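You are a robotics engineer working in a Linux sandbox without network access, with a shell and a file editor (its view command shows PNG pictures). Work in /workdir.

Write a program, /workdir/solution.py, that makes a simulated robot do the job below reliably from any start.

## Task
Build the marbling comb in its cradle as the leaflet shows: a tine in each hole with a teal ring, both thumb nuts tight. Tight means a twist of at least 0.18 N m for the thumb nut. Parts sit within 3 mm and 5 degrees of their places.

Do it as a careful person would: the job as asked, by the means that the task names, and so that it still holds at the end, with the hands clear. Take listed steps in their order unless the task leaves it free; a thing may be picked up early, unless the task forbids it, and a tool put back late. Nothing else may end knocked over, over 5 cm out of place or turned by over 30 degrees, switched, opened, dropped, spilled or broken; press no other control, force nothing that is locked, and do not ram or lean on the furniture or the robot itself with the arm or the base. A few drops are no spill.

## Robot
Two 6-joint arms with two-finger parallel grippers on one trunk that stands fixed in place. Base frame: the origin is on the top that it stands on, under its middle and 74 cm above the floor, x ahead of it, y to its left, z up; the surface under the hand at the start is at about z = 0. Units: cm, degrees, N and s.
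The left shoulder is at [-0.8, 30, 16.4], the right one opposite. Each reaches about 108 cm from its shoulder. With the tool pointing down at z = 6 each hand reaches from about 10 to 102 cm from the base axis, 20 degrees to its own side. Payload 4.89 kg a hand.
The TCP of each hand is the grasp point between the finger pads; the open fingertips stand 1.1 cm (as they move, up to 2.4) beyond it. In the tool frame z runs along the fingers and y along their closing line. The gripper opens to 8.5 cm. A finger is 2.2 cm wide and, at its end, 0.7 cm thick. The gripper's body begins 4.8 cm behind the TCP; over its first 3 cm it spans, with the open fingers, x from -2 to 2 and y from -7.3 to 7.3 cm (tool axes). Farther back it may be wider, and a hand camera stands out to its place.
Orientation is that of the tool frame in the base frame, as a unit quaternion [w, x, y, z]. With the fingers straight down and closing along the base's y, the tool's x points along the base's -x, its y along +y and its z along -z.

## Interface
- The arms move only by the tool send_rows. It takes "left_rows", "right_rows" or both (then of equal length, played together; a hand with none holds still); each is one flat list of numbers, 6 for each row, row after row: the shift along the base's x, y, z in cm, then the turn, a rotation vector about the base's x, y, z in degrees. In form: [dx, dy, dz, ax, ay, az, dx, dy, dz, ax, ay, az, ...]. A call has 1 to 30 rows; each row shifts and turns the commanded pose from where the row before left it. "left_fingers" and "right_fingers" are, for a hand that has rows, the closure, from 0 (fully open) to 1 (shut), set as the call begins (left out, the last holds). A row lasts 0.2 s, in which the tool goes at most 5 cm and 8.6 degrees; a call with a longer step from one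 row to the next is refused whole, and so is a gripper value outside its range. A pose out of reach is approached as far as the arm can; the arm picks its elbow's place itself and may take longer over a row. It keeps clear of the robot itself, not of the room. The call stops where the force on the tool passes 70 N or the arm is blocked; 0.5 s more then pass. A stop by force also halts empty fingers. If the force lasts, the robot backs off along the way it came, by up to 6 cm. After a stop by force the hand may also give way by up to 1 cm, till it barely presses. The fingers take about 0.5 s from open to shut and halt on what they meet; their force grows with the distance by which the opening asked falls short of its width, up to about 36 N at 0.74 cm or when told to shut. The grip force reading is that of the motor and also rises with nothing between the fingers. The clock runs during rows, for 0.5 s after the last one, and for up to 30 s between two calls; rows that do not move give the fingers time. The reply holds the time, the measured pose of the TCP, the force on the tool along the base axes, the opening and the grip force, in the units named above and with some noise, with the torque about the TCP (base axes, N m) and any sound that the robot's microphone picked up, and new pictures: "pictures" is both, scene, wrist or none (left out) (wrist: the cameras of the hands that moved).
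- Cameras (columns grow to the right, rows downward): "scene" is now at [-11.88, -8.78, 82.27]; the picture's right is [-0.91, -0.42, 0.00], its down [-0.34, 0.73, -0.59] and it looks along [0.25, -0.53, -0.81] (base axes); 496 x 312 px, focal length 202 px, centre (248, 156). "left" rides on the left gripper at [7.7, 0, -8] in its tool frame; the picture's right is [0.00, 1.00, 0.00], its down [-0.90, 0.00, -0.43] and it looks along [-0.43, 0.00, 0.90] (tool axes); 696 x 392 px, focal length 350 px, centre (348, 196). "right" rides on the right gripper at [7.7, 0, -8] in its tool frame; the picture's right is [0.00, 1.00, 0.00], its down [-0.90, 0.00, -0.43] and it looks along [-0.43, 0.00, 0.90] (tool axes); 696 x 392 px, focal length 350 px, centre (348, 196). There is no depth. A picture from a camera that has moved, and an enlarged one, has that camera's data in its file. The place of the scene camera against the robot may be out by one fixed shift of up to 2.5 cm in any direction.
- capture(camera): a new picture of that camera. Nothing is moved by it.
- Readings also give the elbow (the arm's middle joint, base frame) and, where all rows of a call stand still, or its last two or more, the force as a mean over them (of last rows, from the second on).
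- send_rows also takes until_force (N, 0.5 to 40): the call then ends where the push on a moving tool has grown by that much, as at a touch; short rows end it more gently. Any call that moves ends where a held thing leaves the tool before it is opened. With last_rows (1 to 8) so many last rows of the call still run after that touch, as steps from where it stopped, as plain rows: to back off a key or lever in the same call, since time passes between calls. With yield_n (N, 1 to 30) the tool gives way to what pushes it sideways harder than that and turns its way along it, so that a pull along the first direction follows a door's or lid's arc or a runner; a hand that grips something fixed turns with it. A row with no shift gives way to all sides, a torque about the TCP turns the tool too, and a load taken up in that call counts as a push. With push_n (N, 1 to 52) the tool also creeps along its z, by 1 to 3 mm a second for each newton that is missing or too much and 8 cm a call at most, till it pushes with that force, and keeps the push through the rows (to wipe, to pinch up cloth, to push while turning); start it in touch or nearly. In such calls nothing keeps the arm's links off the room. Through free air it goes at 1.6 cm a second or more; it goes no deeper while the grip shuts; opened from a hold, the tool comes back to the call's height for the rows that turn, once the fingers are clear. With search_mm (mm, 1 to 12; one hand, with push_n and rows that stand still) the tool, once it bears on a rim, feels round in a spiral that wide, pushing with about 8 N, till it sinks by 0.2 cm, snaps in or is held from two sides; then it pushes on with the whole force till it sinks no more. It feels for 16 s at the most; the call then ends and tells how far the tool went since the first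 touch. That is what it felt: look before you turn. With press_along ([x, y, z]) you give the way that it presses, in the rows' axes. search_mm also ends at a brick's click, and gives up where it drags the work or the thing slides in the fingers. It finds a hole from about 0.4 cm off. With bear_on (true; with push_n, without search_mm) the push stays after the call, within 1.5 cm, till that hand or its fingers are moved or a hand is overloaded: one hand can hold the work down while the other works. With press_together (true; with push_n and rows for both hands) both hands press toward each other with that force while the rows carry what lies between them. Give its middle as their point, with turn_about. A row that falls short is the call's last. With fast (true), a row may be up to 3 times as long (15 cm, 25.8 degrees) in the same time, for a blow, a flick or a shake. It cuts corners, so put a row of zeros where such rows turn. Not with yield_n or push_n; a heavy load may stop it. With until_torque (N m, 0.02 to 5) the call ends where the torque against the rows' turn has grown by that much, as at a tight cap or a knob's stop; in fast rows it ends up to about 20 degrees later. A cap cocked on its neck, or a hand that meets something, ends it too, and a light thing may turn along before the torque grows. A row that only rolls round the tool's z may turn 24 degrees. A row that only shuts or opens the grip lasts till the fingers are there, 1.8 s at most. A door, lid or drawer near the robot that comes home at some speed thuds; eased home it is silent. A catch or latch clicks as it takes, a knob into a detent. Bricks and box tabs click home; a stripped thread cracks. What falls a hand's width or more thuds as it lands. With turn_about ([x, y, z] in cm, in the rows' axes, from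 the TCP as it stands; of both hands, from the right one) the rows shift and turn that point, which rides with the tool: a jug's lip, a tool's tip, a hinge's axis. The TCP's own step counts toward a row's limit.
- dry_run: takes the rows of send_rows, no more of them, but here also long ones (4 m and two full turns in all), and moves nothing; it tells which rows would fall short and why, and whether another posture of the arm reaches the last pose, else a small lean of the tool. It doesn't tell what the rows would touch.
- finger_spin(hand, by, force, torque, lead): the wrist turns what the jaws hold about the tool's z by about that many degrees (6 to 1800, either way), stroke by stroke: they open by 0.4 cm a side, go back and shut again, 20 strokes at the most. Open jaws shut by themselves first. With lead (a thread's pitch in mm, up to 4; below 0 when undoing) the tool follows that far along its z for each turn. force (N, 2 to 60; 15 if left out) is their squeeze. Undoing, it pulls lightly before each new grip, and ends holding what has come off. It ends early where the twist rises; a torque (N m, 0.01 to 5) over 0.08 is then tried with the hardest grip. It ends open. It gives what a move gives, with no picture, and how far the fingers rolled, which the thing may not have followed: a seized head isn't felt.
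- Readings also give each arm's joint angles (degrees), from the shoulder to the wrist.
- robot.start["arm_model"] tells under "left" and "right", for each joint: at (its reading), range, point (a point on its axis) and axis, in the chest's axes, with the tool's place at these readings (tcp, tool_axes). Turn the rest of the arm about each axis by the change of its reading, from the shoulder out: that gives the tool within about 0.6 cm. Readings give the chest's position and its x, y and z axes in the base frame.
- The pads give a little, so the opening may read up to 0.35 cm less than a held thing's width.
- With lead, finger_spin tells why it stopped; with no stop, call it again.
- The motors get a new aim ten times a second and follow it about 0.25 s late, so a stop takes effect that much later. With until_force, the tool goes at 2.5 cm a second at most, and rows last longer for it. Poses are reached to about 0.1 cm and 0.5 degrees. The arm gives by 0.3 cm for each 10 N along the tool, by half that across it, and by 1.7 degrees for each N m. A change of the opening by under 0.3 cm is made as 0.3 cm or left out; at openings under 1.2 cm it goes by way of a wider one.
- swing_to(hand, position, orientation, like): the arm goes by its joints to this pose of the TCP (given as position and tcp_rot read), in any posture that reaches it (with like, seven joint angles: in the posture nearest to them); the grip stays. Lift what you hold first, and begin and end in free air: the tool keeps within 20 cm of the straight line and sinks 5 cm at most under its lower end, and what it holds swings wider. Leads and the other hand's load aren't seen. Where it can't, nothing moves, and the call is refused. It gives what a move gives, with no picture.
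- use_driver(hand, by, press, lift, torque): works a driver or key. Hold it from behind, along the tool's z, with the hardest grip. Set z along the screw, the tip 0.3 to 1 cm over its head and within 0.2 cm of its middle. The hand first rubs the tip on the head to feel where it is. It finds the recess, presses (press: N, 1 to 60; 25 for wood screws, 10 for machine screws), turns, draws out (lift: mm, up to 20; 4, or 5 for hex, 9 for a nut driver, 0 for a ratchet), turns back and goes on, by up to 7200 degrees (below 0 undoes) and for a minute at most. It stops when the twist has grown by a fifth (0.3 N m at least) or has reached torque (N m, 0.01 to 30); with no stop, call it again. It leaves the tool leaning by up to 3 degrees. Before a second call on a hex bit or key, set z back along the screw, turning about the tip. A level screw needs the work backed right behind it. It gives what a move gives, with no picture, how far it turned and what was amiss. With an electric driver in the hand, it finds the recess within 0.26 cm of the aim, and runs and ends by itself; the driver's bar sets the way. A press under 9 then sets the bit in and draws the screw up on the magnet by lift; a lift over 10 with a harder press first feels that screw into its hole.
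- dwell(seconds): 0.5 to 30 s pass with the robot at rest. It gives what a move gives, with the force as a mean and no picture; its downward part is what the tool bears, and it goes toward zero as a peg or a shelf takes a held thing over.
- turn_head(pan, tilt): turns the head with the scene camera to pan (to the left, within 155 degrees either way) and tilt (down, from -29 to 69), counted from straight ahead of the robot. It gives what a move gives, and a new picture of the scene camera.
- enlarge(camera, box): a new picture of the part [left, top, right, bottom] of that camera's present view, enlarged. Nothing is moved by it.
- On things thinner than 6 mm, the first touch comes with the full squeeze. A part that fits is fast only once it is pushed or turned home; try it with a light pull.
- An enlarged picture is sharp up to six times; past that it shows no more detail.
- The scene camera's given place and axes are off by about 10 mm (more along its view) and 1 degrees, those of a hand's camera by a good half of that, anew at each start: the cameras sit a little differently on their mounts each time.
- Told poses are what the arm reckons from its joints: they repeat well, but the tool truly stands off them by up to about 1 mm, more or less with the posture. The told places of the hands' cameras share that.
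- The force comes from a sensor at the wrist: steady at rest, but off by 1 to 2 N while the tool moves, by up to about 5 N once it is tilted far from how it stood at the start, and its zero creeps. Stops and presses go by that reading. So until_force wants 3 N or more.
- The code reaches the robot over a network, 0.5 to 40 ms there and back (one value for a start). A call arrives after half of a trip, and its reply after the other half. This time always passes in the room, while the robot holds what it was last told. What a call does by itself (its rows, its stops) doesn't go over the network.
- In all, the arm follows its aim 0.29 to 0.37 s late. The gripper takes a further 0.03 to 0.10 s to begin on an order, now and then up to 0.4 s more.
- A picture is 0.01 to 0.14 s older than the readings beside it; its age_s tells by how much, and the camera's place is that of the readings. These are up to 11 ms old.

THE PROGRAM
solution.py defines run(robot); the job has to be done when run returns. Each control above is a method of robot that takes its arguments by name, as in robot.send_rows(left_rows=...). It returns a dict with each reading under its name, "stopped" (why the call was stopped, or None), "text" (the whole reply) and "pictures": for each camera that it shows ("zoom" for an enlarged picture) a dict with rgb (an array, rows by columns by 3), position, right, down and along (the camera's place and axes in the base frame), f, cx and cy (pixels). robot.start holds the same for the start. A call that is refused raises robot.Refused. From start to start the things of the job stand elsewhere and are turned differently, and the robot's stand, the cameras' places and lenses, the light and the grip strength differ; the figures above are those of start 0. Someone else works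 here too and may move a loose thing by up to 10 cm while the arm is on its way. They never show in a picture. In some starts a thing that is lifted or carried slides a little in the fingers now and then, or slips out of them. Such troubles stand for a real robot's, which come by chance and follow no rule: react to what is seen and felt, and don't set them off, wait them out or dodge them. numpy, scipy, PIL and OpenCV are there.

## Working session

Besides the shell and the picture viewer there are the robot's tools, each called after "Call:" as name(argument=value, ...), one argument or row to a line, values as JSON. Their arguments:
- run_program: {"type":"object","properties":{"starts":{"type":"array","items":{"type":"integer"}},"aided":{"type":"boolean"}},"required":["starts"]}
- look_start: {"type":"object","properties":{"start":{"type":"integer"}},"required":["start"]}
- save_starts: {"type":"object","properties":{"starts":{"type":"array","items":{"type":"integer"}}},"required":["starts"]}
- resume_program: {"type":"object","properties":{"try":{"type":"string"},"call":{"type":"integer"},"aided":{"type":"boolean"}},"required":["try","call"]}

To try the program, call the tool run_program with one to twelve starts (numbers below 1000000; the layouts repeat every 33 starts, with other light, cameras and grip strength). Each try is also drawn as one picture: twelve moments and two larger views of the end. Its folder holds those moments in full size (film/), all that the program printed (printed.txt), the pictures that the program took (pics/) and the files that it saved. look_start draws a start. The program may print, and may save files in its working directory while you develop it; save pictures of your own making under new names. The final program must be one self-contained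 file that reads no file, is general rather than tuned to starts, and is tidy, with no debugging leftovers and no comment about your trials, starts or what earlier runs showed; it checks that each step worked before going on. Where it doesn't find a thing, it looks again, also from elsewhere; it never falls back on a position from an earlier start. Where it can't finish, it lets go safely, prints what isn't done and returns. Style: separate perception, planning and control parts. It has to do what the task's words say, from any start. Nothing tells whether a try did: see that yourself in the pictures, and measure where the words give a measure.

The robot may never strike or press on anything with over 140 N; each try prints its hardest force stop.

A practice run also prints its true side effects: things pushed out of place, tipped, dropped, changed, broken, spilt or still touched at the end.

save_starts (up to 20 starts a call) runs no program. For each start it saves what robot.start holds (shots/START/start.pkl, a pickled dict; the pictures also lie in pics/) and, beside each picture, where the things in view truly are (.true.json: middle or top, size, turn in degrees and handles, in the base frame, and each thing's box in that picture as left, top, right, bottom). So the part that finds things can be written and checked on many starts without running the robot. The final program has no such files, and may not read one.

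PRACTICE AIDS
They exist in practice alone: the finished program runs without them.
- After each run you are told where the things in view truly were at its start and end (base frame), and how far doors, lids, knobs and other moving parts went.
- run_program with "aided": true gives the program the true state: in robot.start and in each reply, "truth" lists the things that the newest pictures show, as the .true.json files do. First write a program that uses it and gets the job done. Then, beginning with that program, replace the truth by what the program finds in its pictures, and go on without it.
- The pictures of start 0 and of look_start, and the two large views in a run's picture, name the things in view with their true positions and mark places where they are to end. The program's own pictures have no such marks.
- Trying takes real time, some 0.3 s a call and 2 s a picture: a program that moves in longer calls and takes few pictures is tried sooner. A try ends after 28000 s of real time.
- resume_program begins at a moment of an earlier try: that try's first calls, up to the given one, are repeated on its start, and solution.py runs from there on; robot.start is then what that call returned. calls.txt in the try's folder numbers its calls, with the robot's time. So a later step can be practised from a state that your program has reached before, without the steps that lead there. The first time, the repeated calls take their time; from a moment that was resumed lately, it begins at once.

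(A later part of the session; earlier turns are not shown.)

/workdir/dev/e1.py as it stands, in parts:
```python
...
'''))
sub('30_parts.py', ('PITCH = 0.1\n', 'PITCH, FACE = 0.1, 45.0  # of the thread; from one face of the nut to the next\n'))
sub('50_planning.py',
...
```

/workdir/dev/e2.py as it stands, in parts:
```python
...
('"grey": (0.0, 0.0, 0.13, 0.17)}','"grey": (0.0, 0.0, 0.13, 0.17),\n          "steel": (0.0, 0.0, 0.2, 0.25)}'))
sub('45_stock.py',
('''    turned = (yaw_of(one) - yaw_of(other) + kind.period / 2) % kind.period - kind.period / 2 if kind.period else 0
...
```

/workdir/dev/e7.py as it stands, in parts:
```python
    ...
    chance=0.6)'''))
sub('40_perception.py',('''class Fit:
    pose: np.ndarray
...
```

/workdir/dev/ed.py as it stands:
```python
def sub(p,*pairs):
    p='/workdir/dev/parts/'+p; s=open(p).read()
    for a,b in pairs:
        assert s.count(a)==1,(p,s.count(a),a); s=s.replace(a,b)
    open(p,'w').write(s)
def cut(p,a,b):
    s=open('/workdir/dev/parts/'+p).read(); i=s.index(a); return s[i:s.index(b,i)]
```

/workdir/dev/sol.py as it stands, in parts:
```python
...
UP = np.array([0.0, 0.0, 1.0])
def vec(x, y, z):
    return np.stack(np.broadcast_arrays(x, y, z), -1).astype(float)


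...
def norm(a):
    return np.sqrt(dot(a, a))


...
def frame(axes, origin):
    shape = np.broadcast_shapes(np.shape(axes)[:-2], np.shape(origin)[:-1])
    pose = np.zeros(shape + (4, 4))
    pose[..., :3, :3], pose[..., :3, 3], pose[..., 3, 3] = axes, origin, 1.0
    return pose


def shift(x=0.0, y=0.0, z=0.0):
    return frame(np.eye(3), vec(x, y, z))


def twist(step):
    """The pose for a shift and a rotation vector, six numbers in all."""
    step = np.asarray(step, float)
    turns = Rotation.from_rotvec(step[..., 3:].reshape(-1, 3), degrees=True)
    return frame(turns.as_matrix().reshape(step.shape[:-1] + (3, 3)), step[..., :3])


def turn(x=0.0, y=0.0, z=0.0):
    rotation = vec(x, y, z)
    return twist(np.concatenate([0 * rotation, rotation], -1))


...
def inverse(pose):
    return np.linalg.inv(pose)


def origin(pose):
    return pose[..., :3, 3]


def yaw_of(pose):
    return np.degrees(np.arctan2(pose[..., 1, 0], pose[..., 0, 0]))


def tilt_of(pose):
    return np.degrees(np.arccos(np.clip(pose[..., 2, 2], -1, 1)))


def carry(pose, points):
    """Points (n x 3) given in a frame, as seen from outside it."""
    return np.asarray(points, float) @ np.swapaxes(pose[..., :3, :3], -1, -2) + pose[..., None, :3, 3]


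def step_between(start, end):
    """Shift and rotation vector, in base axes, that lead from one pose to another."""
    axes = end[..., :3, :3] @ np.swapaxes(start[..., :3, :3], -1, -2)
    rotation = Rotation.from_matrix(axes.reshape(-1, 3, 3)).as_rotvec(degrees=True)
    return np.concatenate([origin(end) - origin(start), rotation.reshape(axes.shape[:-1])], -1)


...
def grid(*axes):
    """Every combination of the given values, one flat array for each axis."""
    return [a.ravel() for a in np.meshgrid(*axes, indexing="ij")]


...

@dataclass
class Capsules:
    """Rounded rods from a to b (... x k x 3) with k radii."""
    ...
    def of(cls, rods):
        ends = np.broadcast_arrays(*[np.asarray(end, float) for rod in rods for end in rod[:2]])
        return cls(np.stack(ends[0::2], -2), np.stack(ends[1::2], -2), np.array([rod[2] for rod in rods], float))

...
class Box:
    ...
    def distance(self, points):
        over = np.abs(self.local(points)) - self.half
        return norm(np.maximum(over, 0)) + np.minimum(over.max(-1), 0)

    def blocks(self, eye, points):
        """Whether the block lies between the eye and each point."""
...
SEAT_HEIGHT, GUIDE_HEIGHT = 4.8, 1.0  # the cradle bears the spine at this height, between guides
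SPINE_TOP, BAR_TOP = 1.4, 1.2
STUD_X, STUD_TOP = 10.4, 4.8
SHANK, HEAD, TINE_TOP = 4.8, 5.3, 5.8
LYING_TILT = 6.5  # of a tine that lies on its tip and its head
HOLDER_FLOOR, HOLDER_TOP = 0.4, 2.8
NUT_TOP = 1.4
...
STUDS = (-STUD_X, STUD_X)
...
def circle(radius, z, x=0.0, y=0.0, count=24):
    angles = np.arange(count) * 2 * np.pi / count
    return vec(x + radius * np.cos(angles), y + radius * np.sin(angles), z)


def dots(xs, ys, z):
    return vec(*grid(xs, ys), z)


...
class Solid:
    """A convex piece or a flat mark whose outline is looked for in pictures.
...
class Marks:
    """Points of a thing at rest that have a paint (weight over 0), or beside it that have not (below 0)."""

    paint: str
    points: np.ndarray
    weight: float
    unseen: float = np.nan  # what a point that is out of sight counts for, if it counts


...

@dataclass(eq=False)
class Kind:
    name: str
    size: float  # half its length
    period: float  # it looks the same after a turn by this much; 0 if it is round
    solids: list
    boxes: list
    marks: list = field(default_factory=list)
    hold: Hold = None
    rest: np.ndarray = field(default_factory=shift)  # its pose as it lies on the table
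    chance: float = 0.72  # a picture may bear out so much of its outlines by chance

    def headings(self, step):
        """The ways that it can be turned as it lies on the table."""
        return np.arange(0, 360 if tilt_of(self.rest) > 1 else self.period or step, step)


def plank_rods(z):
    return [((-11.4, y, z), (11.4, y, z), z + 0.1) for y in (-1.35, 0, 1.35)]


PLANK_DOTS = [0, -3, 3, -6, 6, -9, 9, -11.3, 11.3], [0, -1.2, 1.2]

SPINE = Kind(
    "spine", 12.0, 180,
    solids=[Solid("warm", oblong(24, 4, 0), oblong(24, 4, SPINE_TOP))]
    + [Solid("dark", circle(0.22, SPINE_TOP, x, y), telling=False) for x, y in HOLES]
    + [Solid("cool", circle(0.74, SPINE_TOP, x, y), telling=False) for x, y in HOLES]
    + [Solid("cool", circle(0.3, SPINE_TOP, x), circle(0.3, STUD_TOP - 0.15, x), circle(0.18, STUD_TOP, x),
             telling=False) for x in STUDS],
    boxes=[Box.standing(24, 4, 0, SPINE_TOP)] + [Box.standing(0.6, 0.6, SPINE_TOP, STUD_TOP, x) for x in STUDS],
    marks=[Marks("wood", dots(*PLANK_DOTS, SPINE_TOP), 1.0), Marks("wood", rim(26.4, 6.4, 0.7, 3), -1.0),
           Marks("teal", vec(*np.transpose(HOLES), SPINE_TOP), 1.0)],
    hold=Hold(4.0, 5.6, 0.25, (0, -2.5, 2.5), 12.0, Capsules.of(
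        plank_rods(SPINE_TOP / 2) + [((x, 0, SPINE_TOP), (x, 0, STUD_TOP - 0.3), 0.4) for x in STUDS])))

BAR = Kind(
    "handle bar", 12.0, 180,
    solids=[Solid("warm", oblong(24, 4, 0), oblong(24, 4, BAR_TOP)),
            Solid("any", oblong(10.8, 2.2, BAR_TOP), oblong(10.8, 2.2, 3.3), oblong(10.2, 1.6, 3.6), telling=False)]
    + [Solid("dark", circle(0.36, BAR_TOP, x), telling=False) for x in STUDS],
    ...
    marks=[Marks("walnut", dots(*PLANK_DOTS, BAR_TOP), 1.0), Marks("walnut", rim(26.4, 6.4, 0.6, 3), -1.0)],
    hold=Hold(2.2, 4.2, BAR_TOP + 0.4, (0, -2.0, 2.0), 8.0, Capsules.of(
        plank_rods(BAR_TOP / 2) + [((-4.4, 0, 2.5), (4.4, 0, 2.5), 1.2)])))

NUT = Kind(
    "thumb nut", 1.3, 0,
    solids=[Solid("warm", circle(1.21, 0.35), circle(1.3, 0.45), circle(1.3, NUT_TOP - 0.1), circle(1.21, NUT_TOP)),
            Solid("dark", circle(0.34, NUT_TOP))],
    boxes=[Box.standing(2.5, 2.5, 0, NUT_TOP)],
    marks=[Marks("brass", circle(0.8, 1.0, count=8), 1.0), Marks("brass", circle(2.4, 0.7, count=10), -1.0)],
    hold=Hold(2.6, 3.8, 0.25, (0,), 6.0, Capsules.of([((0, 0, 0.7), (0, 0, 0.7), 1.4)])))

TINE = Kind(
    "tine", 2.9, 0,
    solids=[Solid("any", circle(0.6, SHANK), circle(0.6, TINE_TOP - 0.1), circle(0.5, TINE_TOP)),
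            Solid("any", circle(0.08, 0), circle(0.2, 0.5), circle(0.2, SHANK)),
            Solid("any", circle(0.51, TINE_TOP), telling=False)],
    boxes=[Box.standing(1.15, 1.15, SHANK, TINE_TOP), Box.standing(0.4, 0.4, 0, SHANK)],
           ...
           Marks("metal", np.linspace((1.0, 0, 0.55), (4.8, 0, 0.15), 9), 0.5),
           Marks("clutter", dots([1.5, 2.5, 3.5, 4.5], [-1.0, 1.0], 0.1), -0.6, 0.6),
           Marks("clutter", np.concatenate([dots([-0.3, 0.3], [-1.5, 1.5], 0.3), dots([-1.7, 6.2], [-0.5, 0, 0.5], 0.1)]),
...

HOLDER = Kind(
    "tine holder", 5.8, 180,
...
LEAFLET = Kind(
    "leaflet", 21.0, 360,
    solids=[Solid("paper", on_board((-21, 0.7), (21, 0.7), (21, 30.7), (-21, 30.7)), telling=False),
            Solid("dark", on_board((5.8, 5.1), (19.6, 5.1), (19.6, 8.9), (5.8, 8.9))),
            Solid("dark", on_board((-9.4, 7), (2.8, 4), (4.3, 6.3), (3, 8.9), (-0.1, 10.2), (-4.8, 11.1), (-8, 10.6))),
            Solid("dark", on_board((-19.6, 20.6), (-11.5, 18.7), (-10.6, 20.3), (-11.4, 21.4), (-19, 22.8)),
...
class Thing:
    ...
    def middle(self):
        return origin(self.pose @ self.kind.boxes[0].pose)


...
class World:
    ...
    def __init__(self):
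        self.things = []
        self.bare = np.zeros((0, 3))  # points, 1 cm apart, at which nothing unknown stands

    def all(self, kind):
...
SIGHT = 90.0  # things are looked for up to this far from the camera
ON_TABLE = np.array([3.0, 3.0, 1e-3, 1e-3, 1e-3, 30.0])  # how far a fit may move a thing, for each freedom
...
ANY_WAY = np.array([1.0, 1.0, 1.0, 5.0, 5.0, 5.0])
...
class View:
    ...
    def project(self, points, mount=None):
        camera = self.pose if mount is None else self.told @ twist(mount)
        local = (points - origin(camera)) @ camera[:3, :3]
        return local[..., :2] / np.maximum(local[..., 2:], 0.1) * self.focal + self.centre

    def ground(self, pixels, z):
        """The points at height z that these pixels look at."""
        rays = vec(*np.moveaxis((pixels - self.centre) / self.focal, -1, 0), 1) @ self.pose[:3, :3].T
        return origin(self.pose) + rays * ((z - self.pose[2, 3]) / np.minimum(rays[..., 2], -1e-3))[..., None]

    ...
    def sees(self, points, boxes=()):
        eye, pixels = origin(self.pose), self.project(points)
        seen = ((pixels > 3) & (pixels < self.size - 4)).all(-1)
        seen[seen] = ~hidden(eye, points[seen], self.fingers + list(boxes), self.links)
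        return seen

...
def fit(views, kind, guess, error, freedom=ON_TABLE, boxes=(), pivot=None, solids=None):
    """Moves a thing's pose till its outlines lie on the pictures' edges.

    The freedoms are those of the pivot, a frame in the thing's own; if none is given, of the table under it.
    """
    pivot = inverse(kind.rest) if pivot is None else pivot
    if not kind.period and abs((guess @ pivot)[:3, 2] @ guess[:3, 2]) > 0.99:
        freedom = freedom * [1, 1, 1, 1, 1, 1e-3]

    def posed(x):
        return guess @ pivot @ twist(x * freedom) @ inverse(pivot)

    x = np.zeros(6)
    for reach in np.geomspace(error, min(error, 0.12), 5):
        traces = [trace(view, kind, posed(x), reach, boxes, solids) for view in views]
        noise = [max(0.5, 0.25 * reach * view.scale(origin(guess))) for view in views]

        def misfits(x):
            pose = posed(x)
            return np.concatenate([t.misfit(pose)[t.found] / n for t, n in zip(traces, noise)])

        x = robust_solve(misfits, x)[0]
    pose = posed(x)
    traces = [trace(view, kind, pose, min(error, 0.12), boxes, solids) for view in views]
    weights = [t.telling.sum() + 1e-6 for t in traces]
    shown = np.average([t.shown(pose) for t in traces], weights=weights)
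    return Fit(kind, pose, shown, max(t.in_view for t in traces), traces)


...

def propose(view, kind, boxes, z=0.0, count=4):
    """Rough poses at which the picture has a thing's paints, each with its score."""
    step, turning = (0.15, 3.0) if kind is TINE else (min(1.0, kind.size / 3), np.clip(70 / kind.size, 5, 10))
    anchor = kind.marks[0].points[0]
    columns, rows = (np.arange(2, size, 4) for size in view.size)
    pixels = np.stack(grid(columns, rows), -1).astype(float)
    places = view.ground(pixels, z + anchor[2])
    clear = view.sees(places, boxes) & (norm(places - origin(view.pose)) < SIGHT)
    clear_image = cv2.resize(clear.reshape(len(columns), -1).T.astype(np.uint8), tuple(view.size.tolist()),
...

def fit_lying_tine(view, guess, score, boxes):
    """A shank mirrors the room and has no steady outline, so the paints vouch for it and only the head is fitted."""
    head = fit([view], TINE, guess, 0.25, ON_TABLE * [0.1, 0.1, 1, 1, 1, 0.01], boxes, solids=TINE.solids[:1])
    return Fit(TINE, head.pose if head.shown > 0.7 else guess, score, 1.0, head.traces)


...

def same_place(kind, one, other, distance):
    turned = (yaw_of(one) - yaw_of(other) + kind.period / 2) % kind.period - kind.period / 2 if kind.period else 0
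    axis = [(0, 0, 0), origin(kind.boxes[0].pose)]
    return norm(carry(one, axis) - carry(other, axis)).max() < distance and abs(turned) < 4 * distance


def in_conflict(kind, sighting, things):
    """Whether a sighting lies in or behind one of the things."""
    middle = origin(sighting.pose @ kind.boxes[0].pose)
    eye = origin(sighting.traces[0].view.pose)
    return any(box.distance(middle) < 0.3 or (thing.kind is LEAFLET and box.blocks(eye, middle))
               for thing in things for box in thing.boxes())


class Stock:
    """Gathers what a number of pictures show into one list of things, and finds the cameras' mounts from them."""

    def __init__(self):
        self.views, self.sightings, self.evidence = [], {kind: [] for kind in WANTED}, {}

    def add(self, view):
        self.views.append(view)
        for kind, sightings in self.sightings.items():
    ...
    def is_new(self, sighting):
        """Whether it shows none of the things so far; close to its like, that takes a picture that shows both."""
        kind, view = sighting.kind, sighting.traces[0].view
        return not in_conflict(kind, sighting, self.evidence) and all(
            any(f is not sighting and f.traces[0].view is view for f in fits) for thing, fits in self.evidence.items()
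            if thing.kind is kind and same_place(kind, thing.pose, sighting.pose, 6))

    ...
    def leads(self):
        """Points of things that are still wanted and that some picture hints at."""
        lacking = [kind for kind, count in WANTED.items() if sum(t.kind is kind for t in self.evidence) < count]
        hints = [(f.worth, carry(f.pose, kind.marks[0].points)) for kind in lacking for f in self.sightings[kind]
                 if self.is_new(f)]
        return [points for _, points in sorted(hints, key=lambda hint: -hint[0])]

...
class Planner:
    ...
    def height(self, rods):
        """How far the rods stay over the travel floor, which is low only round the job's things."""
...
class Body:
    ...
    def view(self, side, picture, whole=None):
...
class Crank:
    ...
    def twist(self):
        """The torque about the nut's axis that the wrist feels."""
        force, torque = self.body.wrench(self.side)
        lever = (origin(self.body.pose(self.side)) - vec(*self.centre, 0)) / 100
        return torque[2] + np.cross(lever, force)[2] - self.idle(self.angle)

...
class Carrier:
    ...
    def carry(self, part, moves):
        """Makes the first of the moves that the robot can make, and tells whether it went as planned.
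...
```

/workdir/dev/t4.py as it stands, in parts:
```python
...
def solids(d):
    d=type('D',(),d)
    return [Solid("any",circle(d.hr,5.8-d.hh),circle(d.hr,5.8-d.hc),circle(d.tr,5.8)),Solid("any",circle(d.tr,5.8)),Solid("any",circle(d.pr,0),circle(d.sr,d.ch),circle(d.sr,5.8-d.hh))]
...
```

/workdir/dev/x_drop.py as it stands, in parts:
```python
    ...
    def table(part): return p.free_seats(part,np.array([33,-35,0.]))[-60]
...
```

View /workdir/pics/m.png

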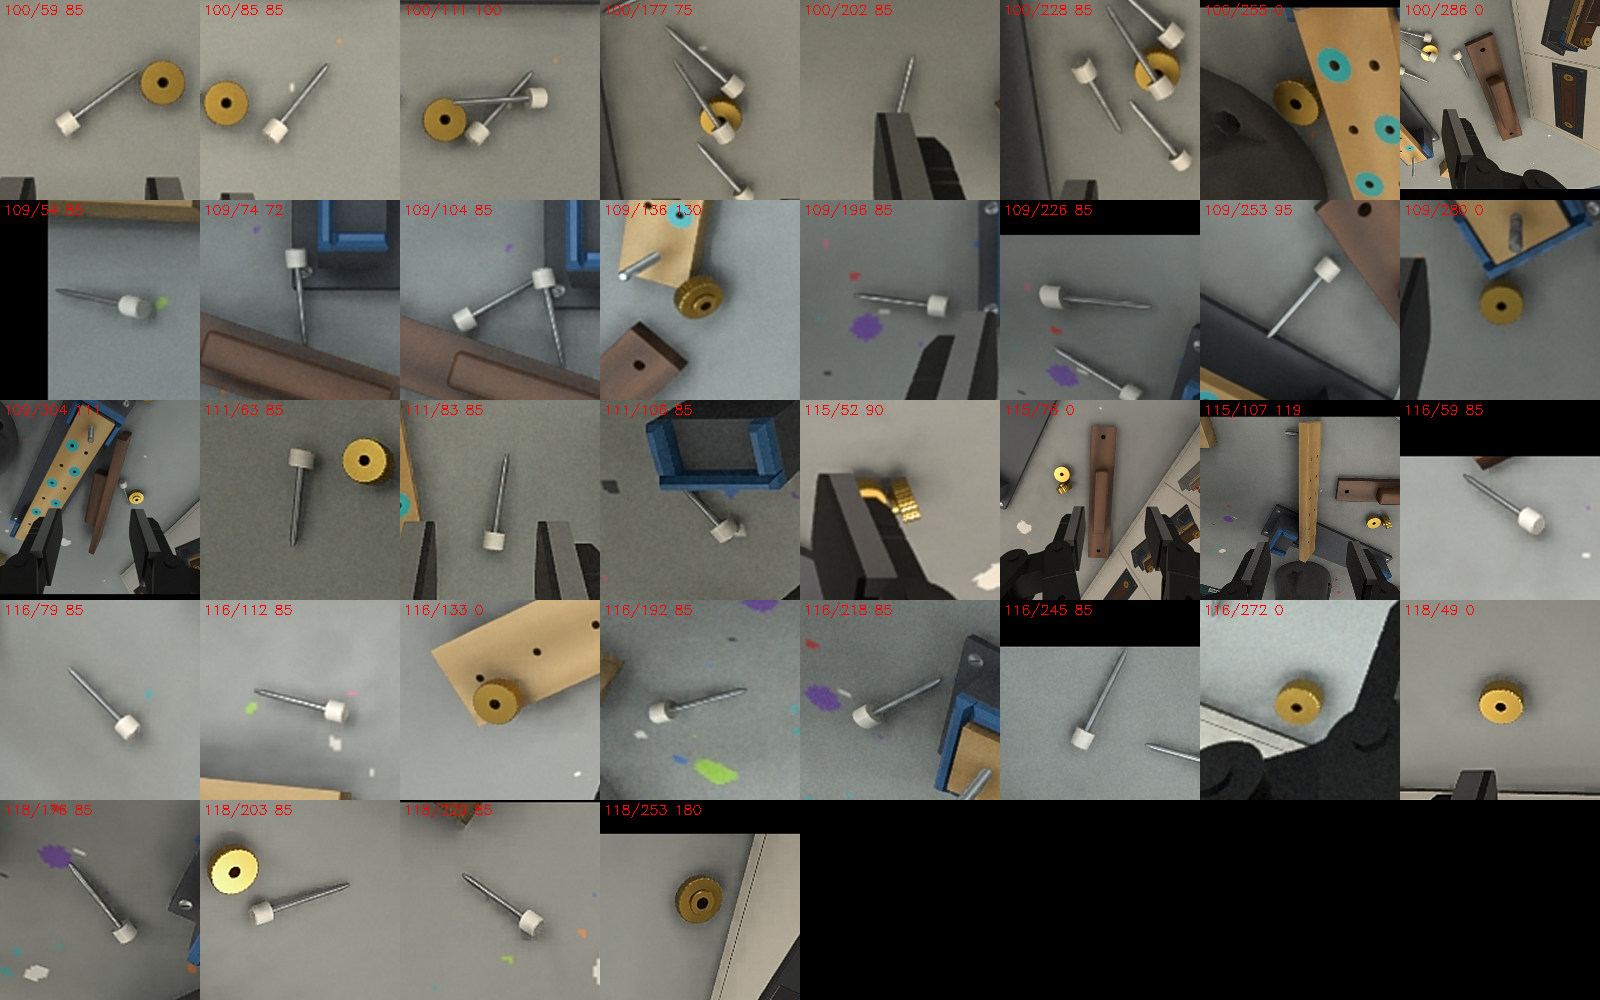

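```bash
cd /workdir/dev; cp -r parts parts_bak_036; python3 - <<'E'
from ed import *
sub('30_parts.py',
('''    unseen: float = np.nan  # what a point that is out of sight counts for, if it counts
''','''    off_table: float = np.nan  # for points that have to show the table: what they count for where it is hidden
'''),
(cut('30_parts.py','@dataclass\nclass Hold:','def plank_rods'),
'''@dataclass(eq=False)
class Hold:
    """A way to have a part between the pads, reckoned for the part in that pose on the table."""

    width: float
    opening: float
    lowest: float  # height of the fingertips
    offsets: tuple  # along the table's x
    leans: tuple = (0, 12, -12, 22, -22, 32, -32, 42, -42, 52)
    lie: np.ndarray = field(default_factory=shift)
    kind: "Kind" = None


@dataclass(eq=False)
class Kind:
    name: str
    size: float  # half its length
    period: float  # it looks the same after a turn by this much; 0 if it is round
    solids: list
    boxes: list
    marks: list = field(default_factory=list)
    rest: np.ndarray = field(default_factory=shift)  # its pose as it lies on the table
    chance: float = 0.72  # a picture may bear out so much of its outlines by chance
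    holds: tuple = ()  # the usual one, then those for a part that has fallen
    rods: Capsules = None  # its shape while carried
    touch: float = 0.0  # a push that tells that it has met something
    tumbles: np.ndarray = field(default_factory=lambda: shift(z=[0.0]))  # how it may be turned after a fall
    halfway: np.ndarray = ()  # poses to leave it in on the table, if one hold cannot turn it the right way up

    def __post_init__(self):
        for hold in self.holds:
            hold.kind = self

    def headings(self, step):
        """The ways that it can be turned as it lies on the table."""
        return np.arange(0, 360 if tilt_of(self.rest) > 1 else self.period or step, step)

    def middle(self, pose):
        return origin(pose @ self.boxes[0].pose)

    def corners(self, pose):
        return carry(pose, np.concatenate([solid.corners for solid in self.solids]))


'''),
('''PLANK_DOTS = [0, -3, 3, -6, 6, -9, 9, -11.3, 11.3], [0, -1.2, 1.2]
''','''def on_edge(thickness):
    return shift(0, thickness / 2, 2) @ turn(x=90)


PLANK_DOTS = [0, -3, 3, -6, 6, -9, 9, -11.3, 11.3], [0, -1.2, 1.2]
PLANK_TUMBLES = turn(x=[0, 30, -30, 60, -60, 90, -90, 115, -115, 180])
TIPPED = shift(y=[-2, 2]) @ turn(x=[45, -45]) @ shift(y=[2, -2])  # let go from here, a plank settles the right way up
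UPSIDE_DOWN, ON_RIM = shift(z=NUT_TOP) @ turn(y=180), shift(-0.87, 0, 1.3) @ turn(y=90)
LYING = shift(z=0.655) @ turn(y=LYING_TILT - 90) @ turn(z=180) @ shift(z=-HEAD)
STEEP, SLANTING = (0, 20, -20), (0, 22, -22, 35, -35, 44, -44, 54)
'''),
('''    hold=Hold(4.0, 5.6, 0.25, (0, -2.5, 2.5), 12.0, Capsules.of(
        plank_rods(SPINE_TOP / 2) + [((x, 0, SPINE_TOP), (x, 0, STUD_TOP - 0.3), 0.4) for x in STUDS])))''',
'''    holds=(Hold(4.0, 5.6, 0.25, (0, -2.5, 2.5)), Hold(SPINE_TOP, 3.2, 2.3, (0, -2.5, 2.5), STEEP, on_edge(SPINE_TOP))),
    rods=Capsules.of(plank_rods(SPINE_TOP / 2) + [((x, 0, SPINE_TOP), (x, 0, STUD_TOP - 0.3), 0.4) for x in STUDS]),
    touch=12.0, tumbles=PLANK_TUMBLES, halfway=TIPPED)'''),
('''    hold=Hold(2.2, 4.2, BAR_TOP + 0.4, (0, -2.0, 2.0), 8.0, Capsules.of(
        plank_rods(BAR_TOP / 2) + [((-4.4, 0, 2.5), (4.4, 0, 2.5), 1.2)])))''',
'''    holds=(Hold(2.2, 4.2, BAR_TOP + 0.4, (0, -2.0, 2.0)), Hold(3.6, 5.2, 2.0, (0, -2.0, 2.0), STEEP, on_edge(3.6))),
    rods=Capsules.of(plank_rods(BAR_TOP / 2) + [((-4.4, 0, 2.5), (4.4, 0, 2.5), 1.2)]),
    touch=8.0, tumbles=PLANK_TUMBLES, halfway=TIPPED)'''),
('''            Solid("dark", circle(0.34, NUT_TOP))],''',
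'''            Solid("dark", circle(0.34, NUT_TOP)), Solid("dark", circle(0.34, 0)),
            Solid("any", circle(0.65, 0), circle(0.65, 0.2), telling=False)],'''),
('''    hold=Hold(2.6, 3.8, 0.25, (0,), 6.0, Capsules.of([((0, 0, 0.7), (0, 0, 0.7), 1.4)])))''',
'''    holds=(Hold(2.6, 3.8, 0.25, (0,)), Hold(2.6, 3.8, 0.22, (0,), SLANTING, UPSIDE_DOWN),
           Hold(2.6, 3.8, 0.4, (0, -0.45, 0.45), SLANTING, ON_RIM)),
    rods=Capsules.of([((0, 0, 0.7), (0, 0, 0.7), 1.4)]), touch=6.0,
    tumbles=np.concatenate([turn(y=[0, 180])] + [turn(z=np.arange(0, 360, 45)) @ turn(y=tilt) for tilt in (45, 90, 135)]),
    halfway=turn(z=np.arange(0, 360, 30)) @ ON_RIM)'''),
(cut('30_parts.py','''           Marks("clutter", dots([1.5''','HOLDER = Kind('),
'''           Marks("clutter", dots([1.5, 2.5, 3.5, 4.5], [-1.0, 1.0], 0.1), -0.6, 0.25),
           Marks("clutter", np.concatenate([dots([-0.3, 0.3], [-1.5, 1.5], 0.3), dots([-1.7, 6.2], [-0.5, 0, 0.5], 0.1)]),
                 -0.6, 0.25)],
    rest=LYING, chance=0.42,
    holds=(Hold(1.2, 2.4, SHANK - 0.1, (0,)), Hold(1.2, 2.2, 0.25, (0, -0.6, 0.6), STEEP, LYING),
           Hold(0.4, 1.7, 0.19, (2.0, 2.8, 3.5), STEEP, LYING)),
    rods=Capsules.of([((0, 0, 0.3), (0, 0, HEAD), 0.4)]), touch=4.0)

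'''),
('''        return origin(self.pose @ self.kind.boxes[0].pose)
''','''        return self.kind.middle(self.pose)
'''),
('''        self.things = []
''','''        self.things = []
        self.lost = {}  # things that are not where they were, and near which point they were last
'''),
)
sub('40_perception.py',
('''    The freedoms are those of the pivot, a frame in the thing's own; if none is given, of the table under it.
    """
    pivot = inverse(kind.rest) if pivot is None else pivot
''','''    The freedoms are those of the pivot, a frame in the thing's own; if none is given, a level one at its middle.
    """
    pivot = inverse(guess) @ shift(*kind.middle(guess)) if pivot is None else pivot
'''))
s=open('parts/40_perception.py').read(); a=s.index('def propose(')
s=s[:a]+'''class Painting:
    """Where a picture has the paints of a kind of thing that lies at about that height."""

    def __init__(self, view, kind, boxes, z=0.0):
        self.view, self.kind, self.z, self.anchor = view, kind, z, kind.marks[0].points[0]
        self.step = 0.15 if kind is TINE else min(1.0, kind.size / 3)
        columns, rows = (np.arange(2, size, 4) for size in view.size)
        self.pixels = np.stack(grid(columns, rows), -1).astype(float)

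        @cache
        def clear(height):
            places = view.ground(self.pixels, height)
            seen = view.sees(places, boxes) & (norm(places - origin(view.pose)) < SIGHT)
            return cv2.resize(seen.reshape(len(columns), -1).T.astype(np.uint8), tuple(view.size.tolist()),
                              interpolation=cv2.INTER_NEAREST) > 0

        @cache
        def paint(name):
            return cv2.GaussianBlur(view.paint(name), (0, 0), 0.25 * self.step * view.focal / view.pose[2, 3])

        self.images = [np.where(clear(0.0 if marks.off_table > 0 else z + self.anchor[2] + 0.5), paint(marks.paint),
                                marks.off_table) for marks in kind.marks]
        for image, marks in zip(self.images, kind.marks):
            image[[0, -1]] = image[:, [0, -1]] = marks.off_table

    def shares(self, frames):
        """How much each set of marks has its paint, if the thing lies on each of these frames."""
        for image, marks in zip(self.images, self.kind.marks):
            at = np.clip(self.view.project(carry(frames, marks.points)) + 0.5, 0, self.view.size - 1).astype(int)
            values, least = image[at[..., 1], at[..., 0]], 0.75 * len(marks.points) if marks.weight > 0 else 1
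            yield np.nansum(values, -1) / np.maximum(np.isfinite(values).sum(-1), least)

    def scores(self, frames):
        return sum(marks.weight * share for marks, share in zip(self.kind.marks, self.shares(frames)))

    def proposals(self, count=4, wanted=lambda seeds: slice(None)):
        """Rough poses of the thing at rest, each with its score."""
        kind, step, z = self.kind, self.step, self.z + self.anchor[2]
        painted = self.pixels[self.images[0][tuple(self.pixels.T[::-1].astype(int))] > 0.3]
        seeds = vec(*(np.unique(np.round(self.view.ground(painted, z)[:, :2] / step), axis=0) * step).T, z)
        seeds = seeds[wanted(seeds)]
        turned = turn(z=kind.headings(3.0 if kind is TINE else np.clip(70 / kind.size, 5, 10))) @ shift(*-self.anchor)
        scores, poses = np.array([self.scores(frame(way[:3, :3], seeds + origin(way))) for way in turned]), []
        while len(poses) < count and scores.max(initial=0) > 0.4:
            way, seed = np.unravel_index(scores.argmax(), scores.shape)
            poses.append((shift(*seeds[seed]) @ turned[way] @ kind.rest, scores[way, seed]))
            scores[:, norm(seeds - seeds[seed]) < np.clip(kind.size / 2, 2.5, 6)] = 0
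        return poses


def match_paints(paintings, guess, spread):
    """The pose near the guess that best suits the paints in all the pictures; spread is as for a fit's freedom."""
    kind, chance = paintings[0].kind, np.random.default_rng(0)
    pivot = shift(*kind.middle(guess))
    steps = chance.normal(size=(3000, 6)) * spread
    for _ in range(6):
        frames = pivot @ twist(steps) @ inverse(pivot) @ guess @ inverse(kind.rest)
        best = steps[np.argsort(-sum(painting.scores(frames) for painting in paintings))[:20]]
        steps = best[chance.integers(len(best), size=600)] + chance.normal(size=(600, 6)) * 0.5 * best.std(0)
    return pivot @ twist(np.median(best, 0)) @ inverse(pivot) @ guess

'''
open('parts/40_perception.py','w').write(s)
sub('45_stock.py',
(cut('45_stock.py','def fit_lying_tine','def same_place'),
'''def spot(view, kind, freedom=ON_TABLE):
    """Fits of the things of that kind that a picture shows standing on the table."""
    error = np.clip(kind.size / 5, 0.6, 1.2 + kind.size / 30)
    fits = [fit([view], kind, guess, error, freedom) for guess, _ in Painting(view, kind, ()).proposals()]
    return sorted([f for f in fits if f.worth > 0], key=lambda f: -f.worth)


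'''),
(cut('45_stock.py','def in_conflict','class Stock'),
'''def in_conflict(kind, pose, view, things):
    """Whether what a picture shows at that pose lies in one of the things, or is drawn on the leaflet."""
    middle = kind.middle(pose)
    return any(box.distance(middle) < 0.3 or (thing.kind is LEAFLET and box.blocks(origin(view.pose), middle))
               for thing in things for box in thing.boxes())


'''),
('in_conflict(kind, sighting, self.evidence)','in_conflict(kind, sighting.pose, view, self.evidence)'),
('''    axis = [(0, 0, 0), origin(kind.boxes[0].pose)]
''','''    axis = [(0, 0, 0), kind.middle(np.eye(4))]
'''))
open('parts/46_checks.py','r')
open('parts/455_locate.py','w').write('''def leads(view, kind, things):
    """Rough poses, each with its score, at which a picture may show a thing: on the table or on top of another."""
    boxes, found = [box for thing in things for box in thing.boxes()], []
    for z in (0.0, HOLDER_TOP, SEAT_HEIGHT + SPINE_TOP):
        def borne(seeds):
            return np.min([box.distance(seeds * [1, 1, 0] + z * UP) for box in boxes], 0) < (1.5 if z else np.inf)

        found += Painting(view, kind, boxes, z).proposals(8, borne)
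    return [(pose, score) for pose, score in found if not in_conflict(kind, pose, view, things)]


def tine_shown(paintings, pose):
    """A shank mirrors the room and has no steady outline, so the paints have to vouch for a loose tine."""
    head, shank, *clutter = np.mean([list(painting.shares(pose @ inverse(LYING))) for painting in paintings], 0)
    print("   tine shown", np.round([head, shank, *clutter], 2))
    return min(head, shank) - 0.4 * sum(clutter)


def refit(view, kind, pose, boxes):
    """A loose thing's pose, if the picture shows it about where that pose puts it."""
    if kind is not TINE:
        found = fit([view], kind, pose, 0.6, ON_TABLE, boxes)
        print("   refit", kind.name, round(found.shown, 2), round(found.in_view, 2), step_between(pose, found.pose).round(2))
        return found.pose if found.shown >= 0.7 and found.in_view >= 0.25 else None
    paintings = [Painting(view, TINE, boxes, TINE.middle(pose @ inverse(LYING) @ LYING)[2] - TINE.middle(LYING)[2])]
    pose = match_paints(paintings, pose, np.array([0.6, 0.6, 0, 0, 0, 7]))
    head = fit([view], TINE, pose, 0.25, ON_TABLE * [0.1, 0.1, 1, 1, 1, 0.01], boxes, solids=TINE.solids[:1])
    return None if tine_shown(paintings, pose) < 0.25 else head.pose if head.shown > 0.7 else pose


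def locate(views, close_ups, kind, guess, boxes):
    """A thing's pose, however it lies near the guess, if these pictures from several sides agree on one."""
    paintings = [Painting(view, kind, boxes, origin(guess @ inverse(kind.rest))[2]) for view in views]
    swivel = {TINE: 9.0, NUT: 0.0}.get(kind, 4.0)
    pose = match_paints(paintings, guess, np.array([0.6, 0.6, 0.7, swivel, swivel, swivel]))
    if kind is TINE:
        head = fit(close_ups, TINE, pose, 0.25, ANY_WAY * [0.2, 0.2, 0.2, 0.01, 0.01, 0.01], boxes, solids=TINE.solids[:1])
        return at_rest(kind, head.pose if head.shown > 0.7 else pose) if tine_shown(paintings, pose) > kind.chance else None
    middle = shift(*kind.middle(np.eye(4)))
    seen_at = shift(*kind.marks[0].points.mean(0) * [0, 0, 1])
    fits = [fit(close_ups, kind, pose @ seen_at @ tumble @ inverse(middle), min(kind.size / 3, 1.3),
                ANY_WAY * [1, 1, 1, 3, 3, 3], boxes) for tumble in kind.tumbles]
    best = max(fits, key=lambda f: f.shown * min(f.in_view, 0.6))
    print("   locate", [round(f.shown, 2) for f in fits], round(best.in_view, 2))
    return at_rest(kind, best.pose) if best.shown > kind.chance and best.in_view > 0.4 else None


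def at_rest(kind, pose):
    """The pose made exact, if it is nearly one in which the thing lies on the table."""
    heading = np.degrees(np.arctan2(pose[1, 2], pose[0, 2]))
    tilt = min([tilt_of(kind.rest)] + [tilt_of(hold.lie) for hold in kind.holds[1:]], key=lambda t: abs(t - tilt_of(pose)))
    if abs(tilt - tilt_of(pose)) > 6 or kind.corners(pose)[:, 2].min() > 0.35:
        tilt = tilt_of(pose)
    spin = yaw_of(inverse(turn(z=heading) @ turn(y=tilt_of(pose))) @ pose) if kind.period else 0.0
    turned = turn(z=heading) @ turn(y=tilt) @ turn(z=spin)
    pose = shift(*kind.middle(pose) - kind.middle(turned)) @ turned
    lowest = kind.corners(pose)[:, 2].min()
    return shift(z=-lowest * (lowest < 0.35)) @ pose


''')
E
ls parts; sh build.sh; grep -n "^def spot\|^def leads\|^def ringed" sol.py
```

```text
10_geometry.py
20_robot.py
30_parts.py
40_perception.py
455_locate.py
45_stock.py
46_checks.py
50_planning.py
60_control.py
70_job.py
956:def leads(view, kind, things):
1016:def spot(view, kind, freedom=ON_TABLE):
1116:def ringed_holes(view, spine):
```

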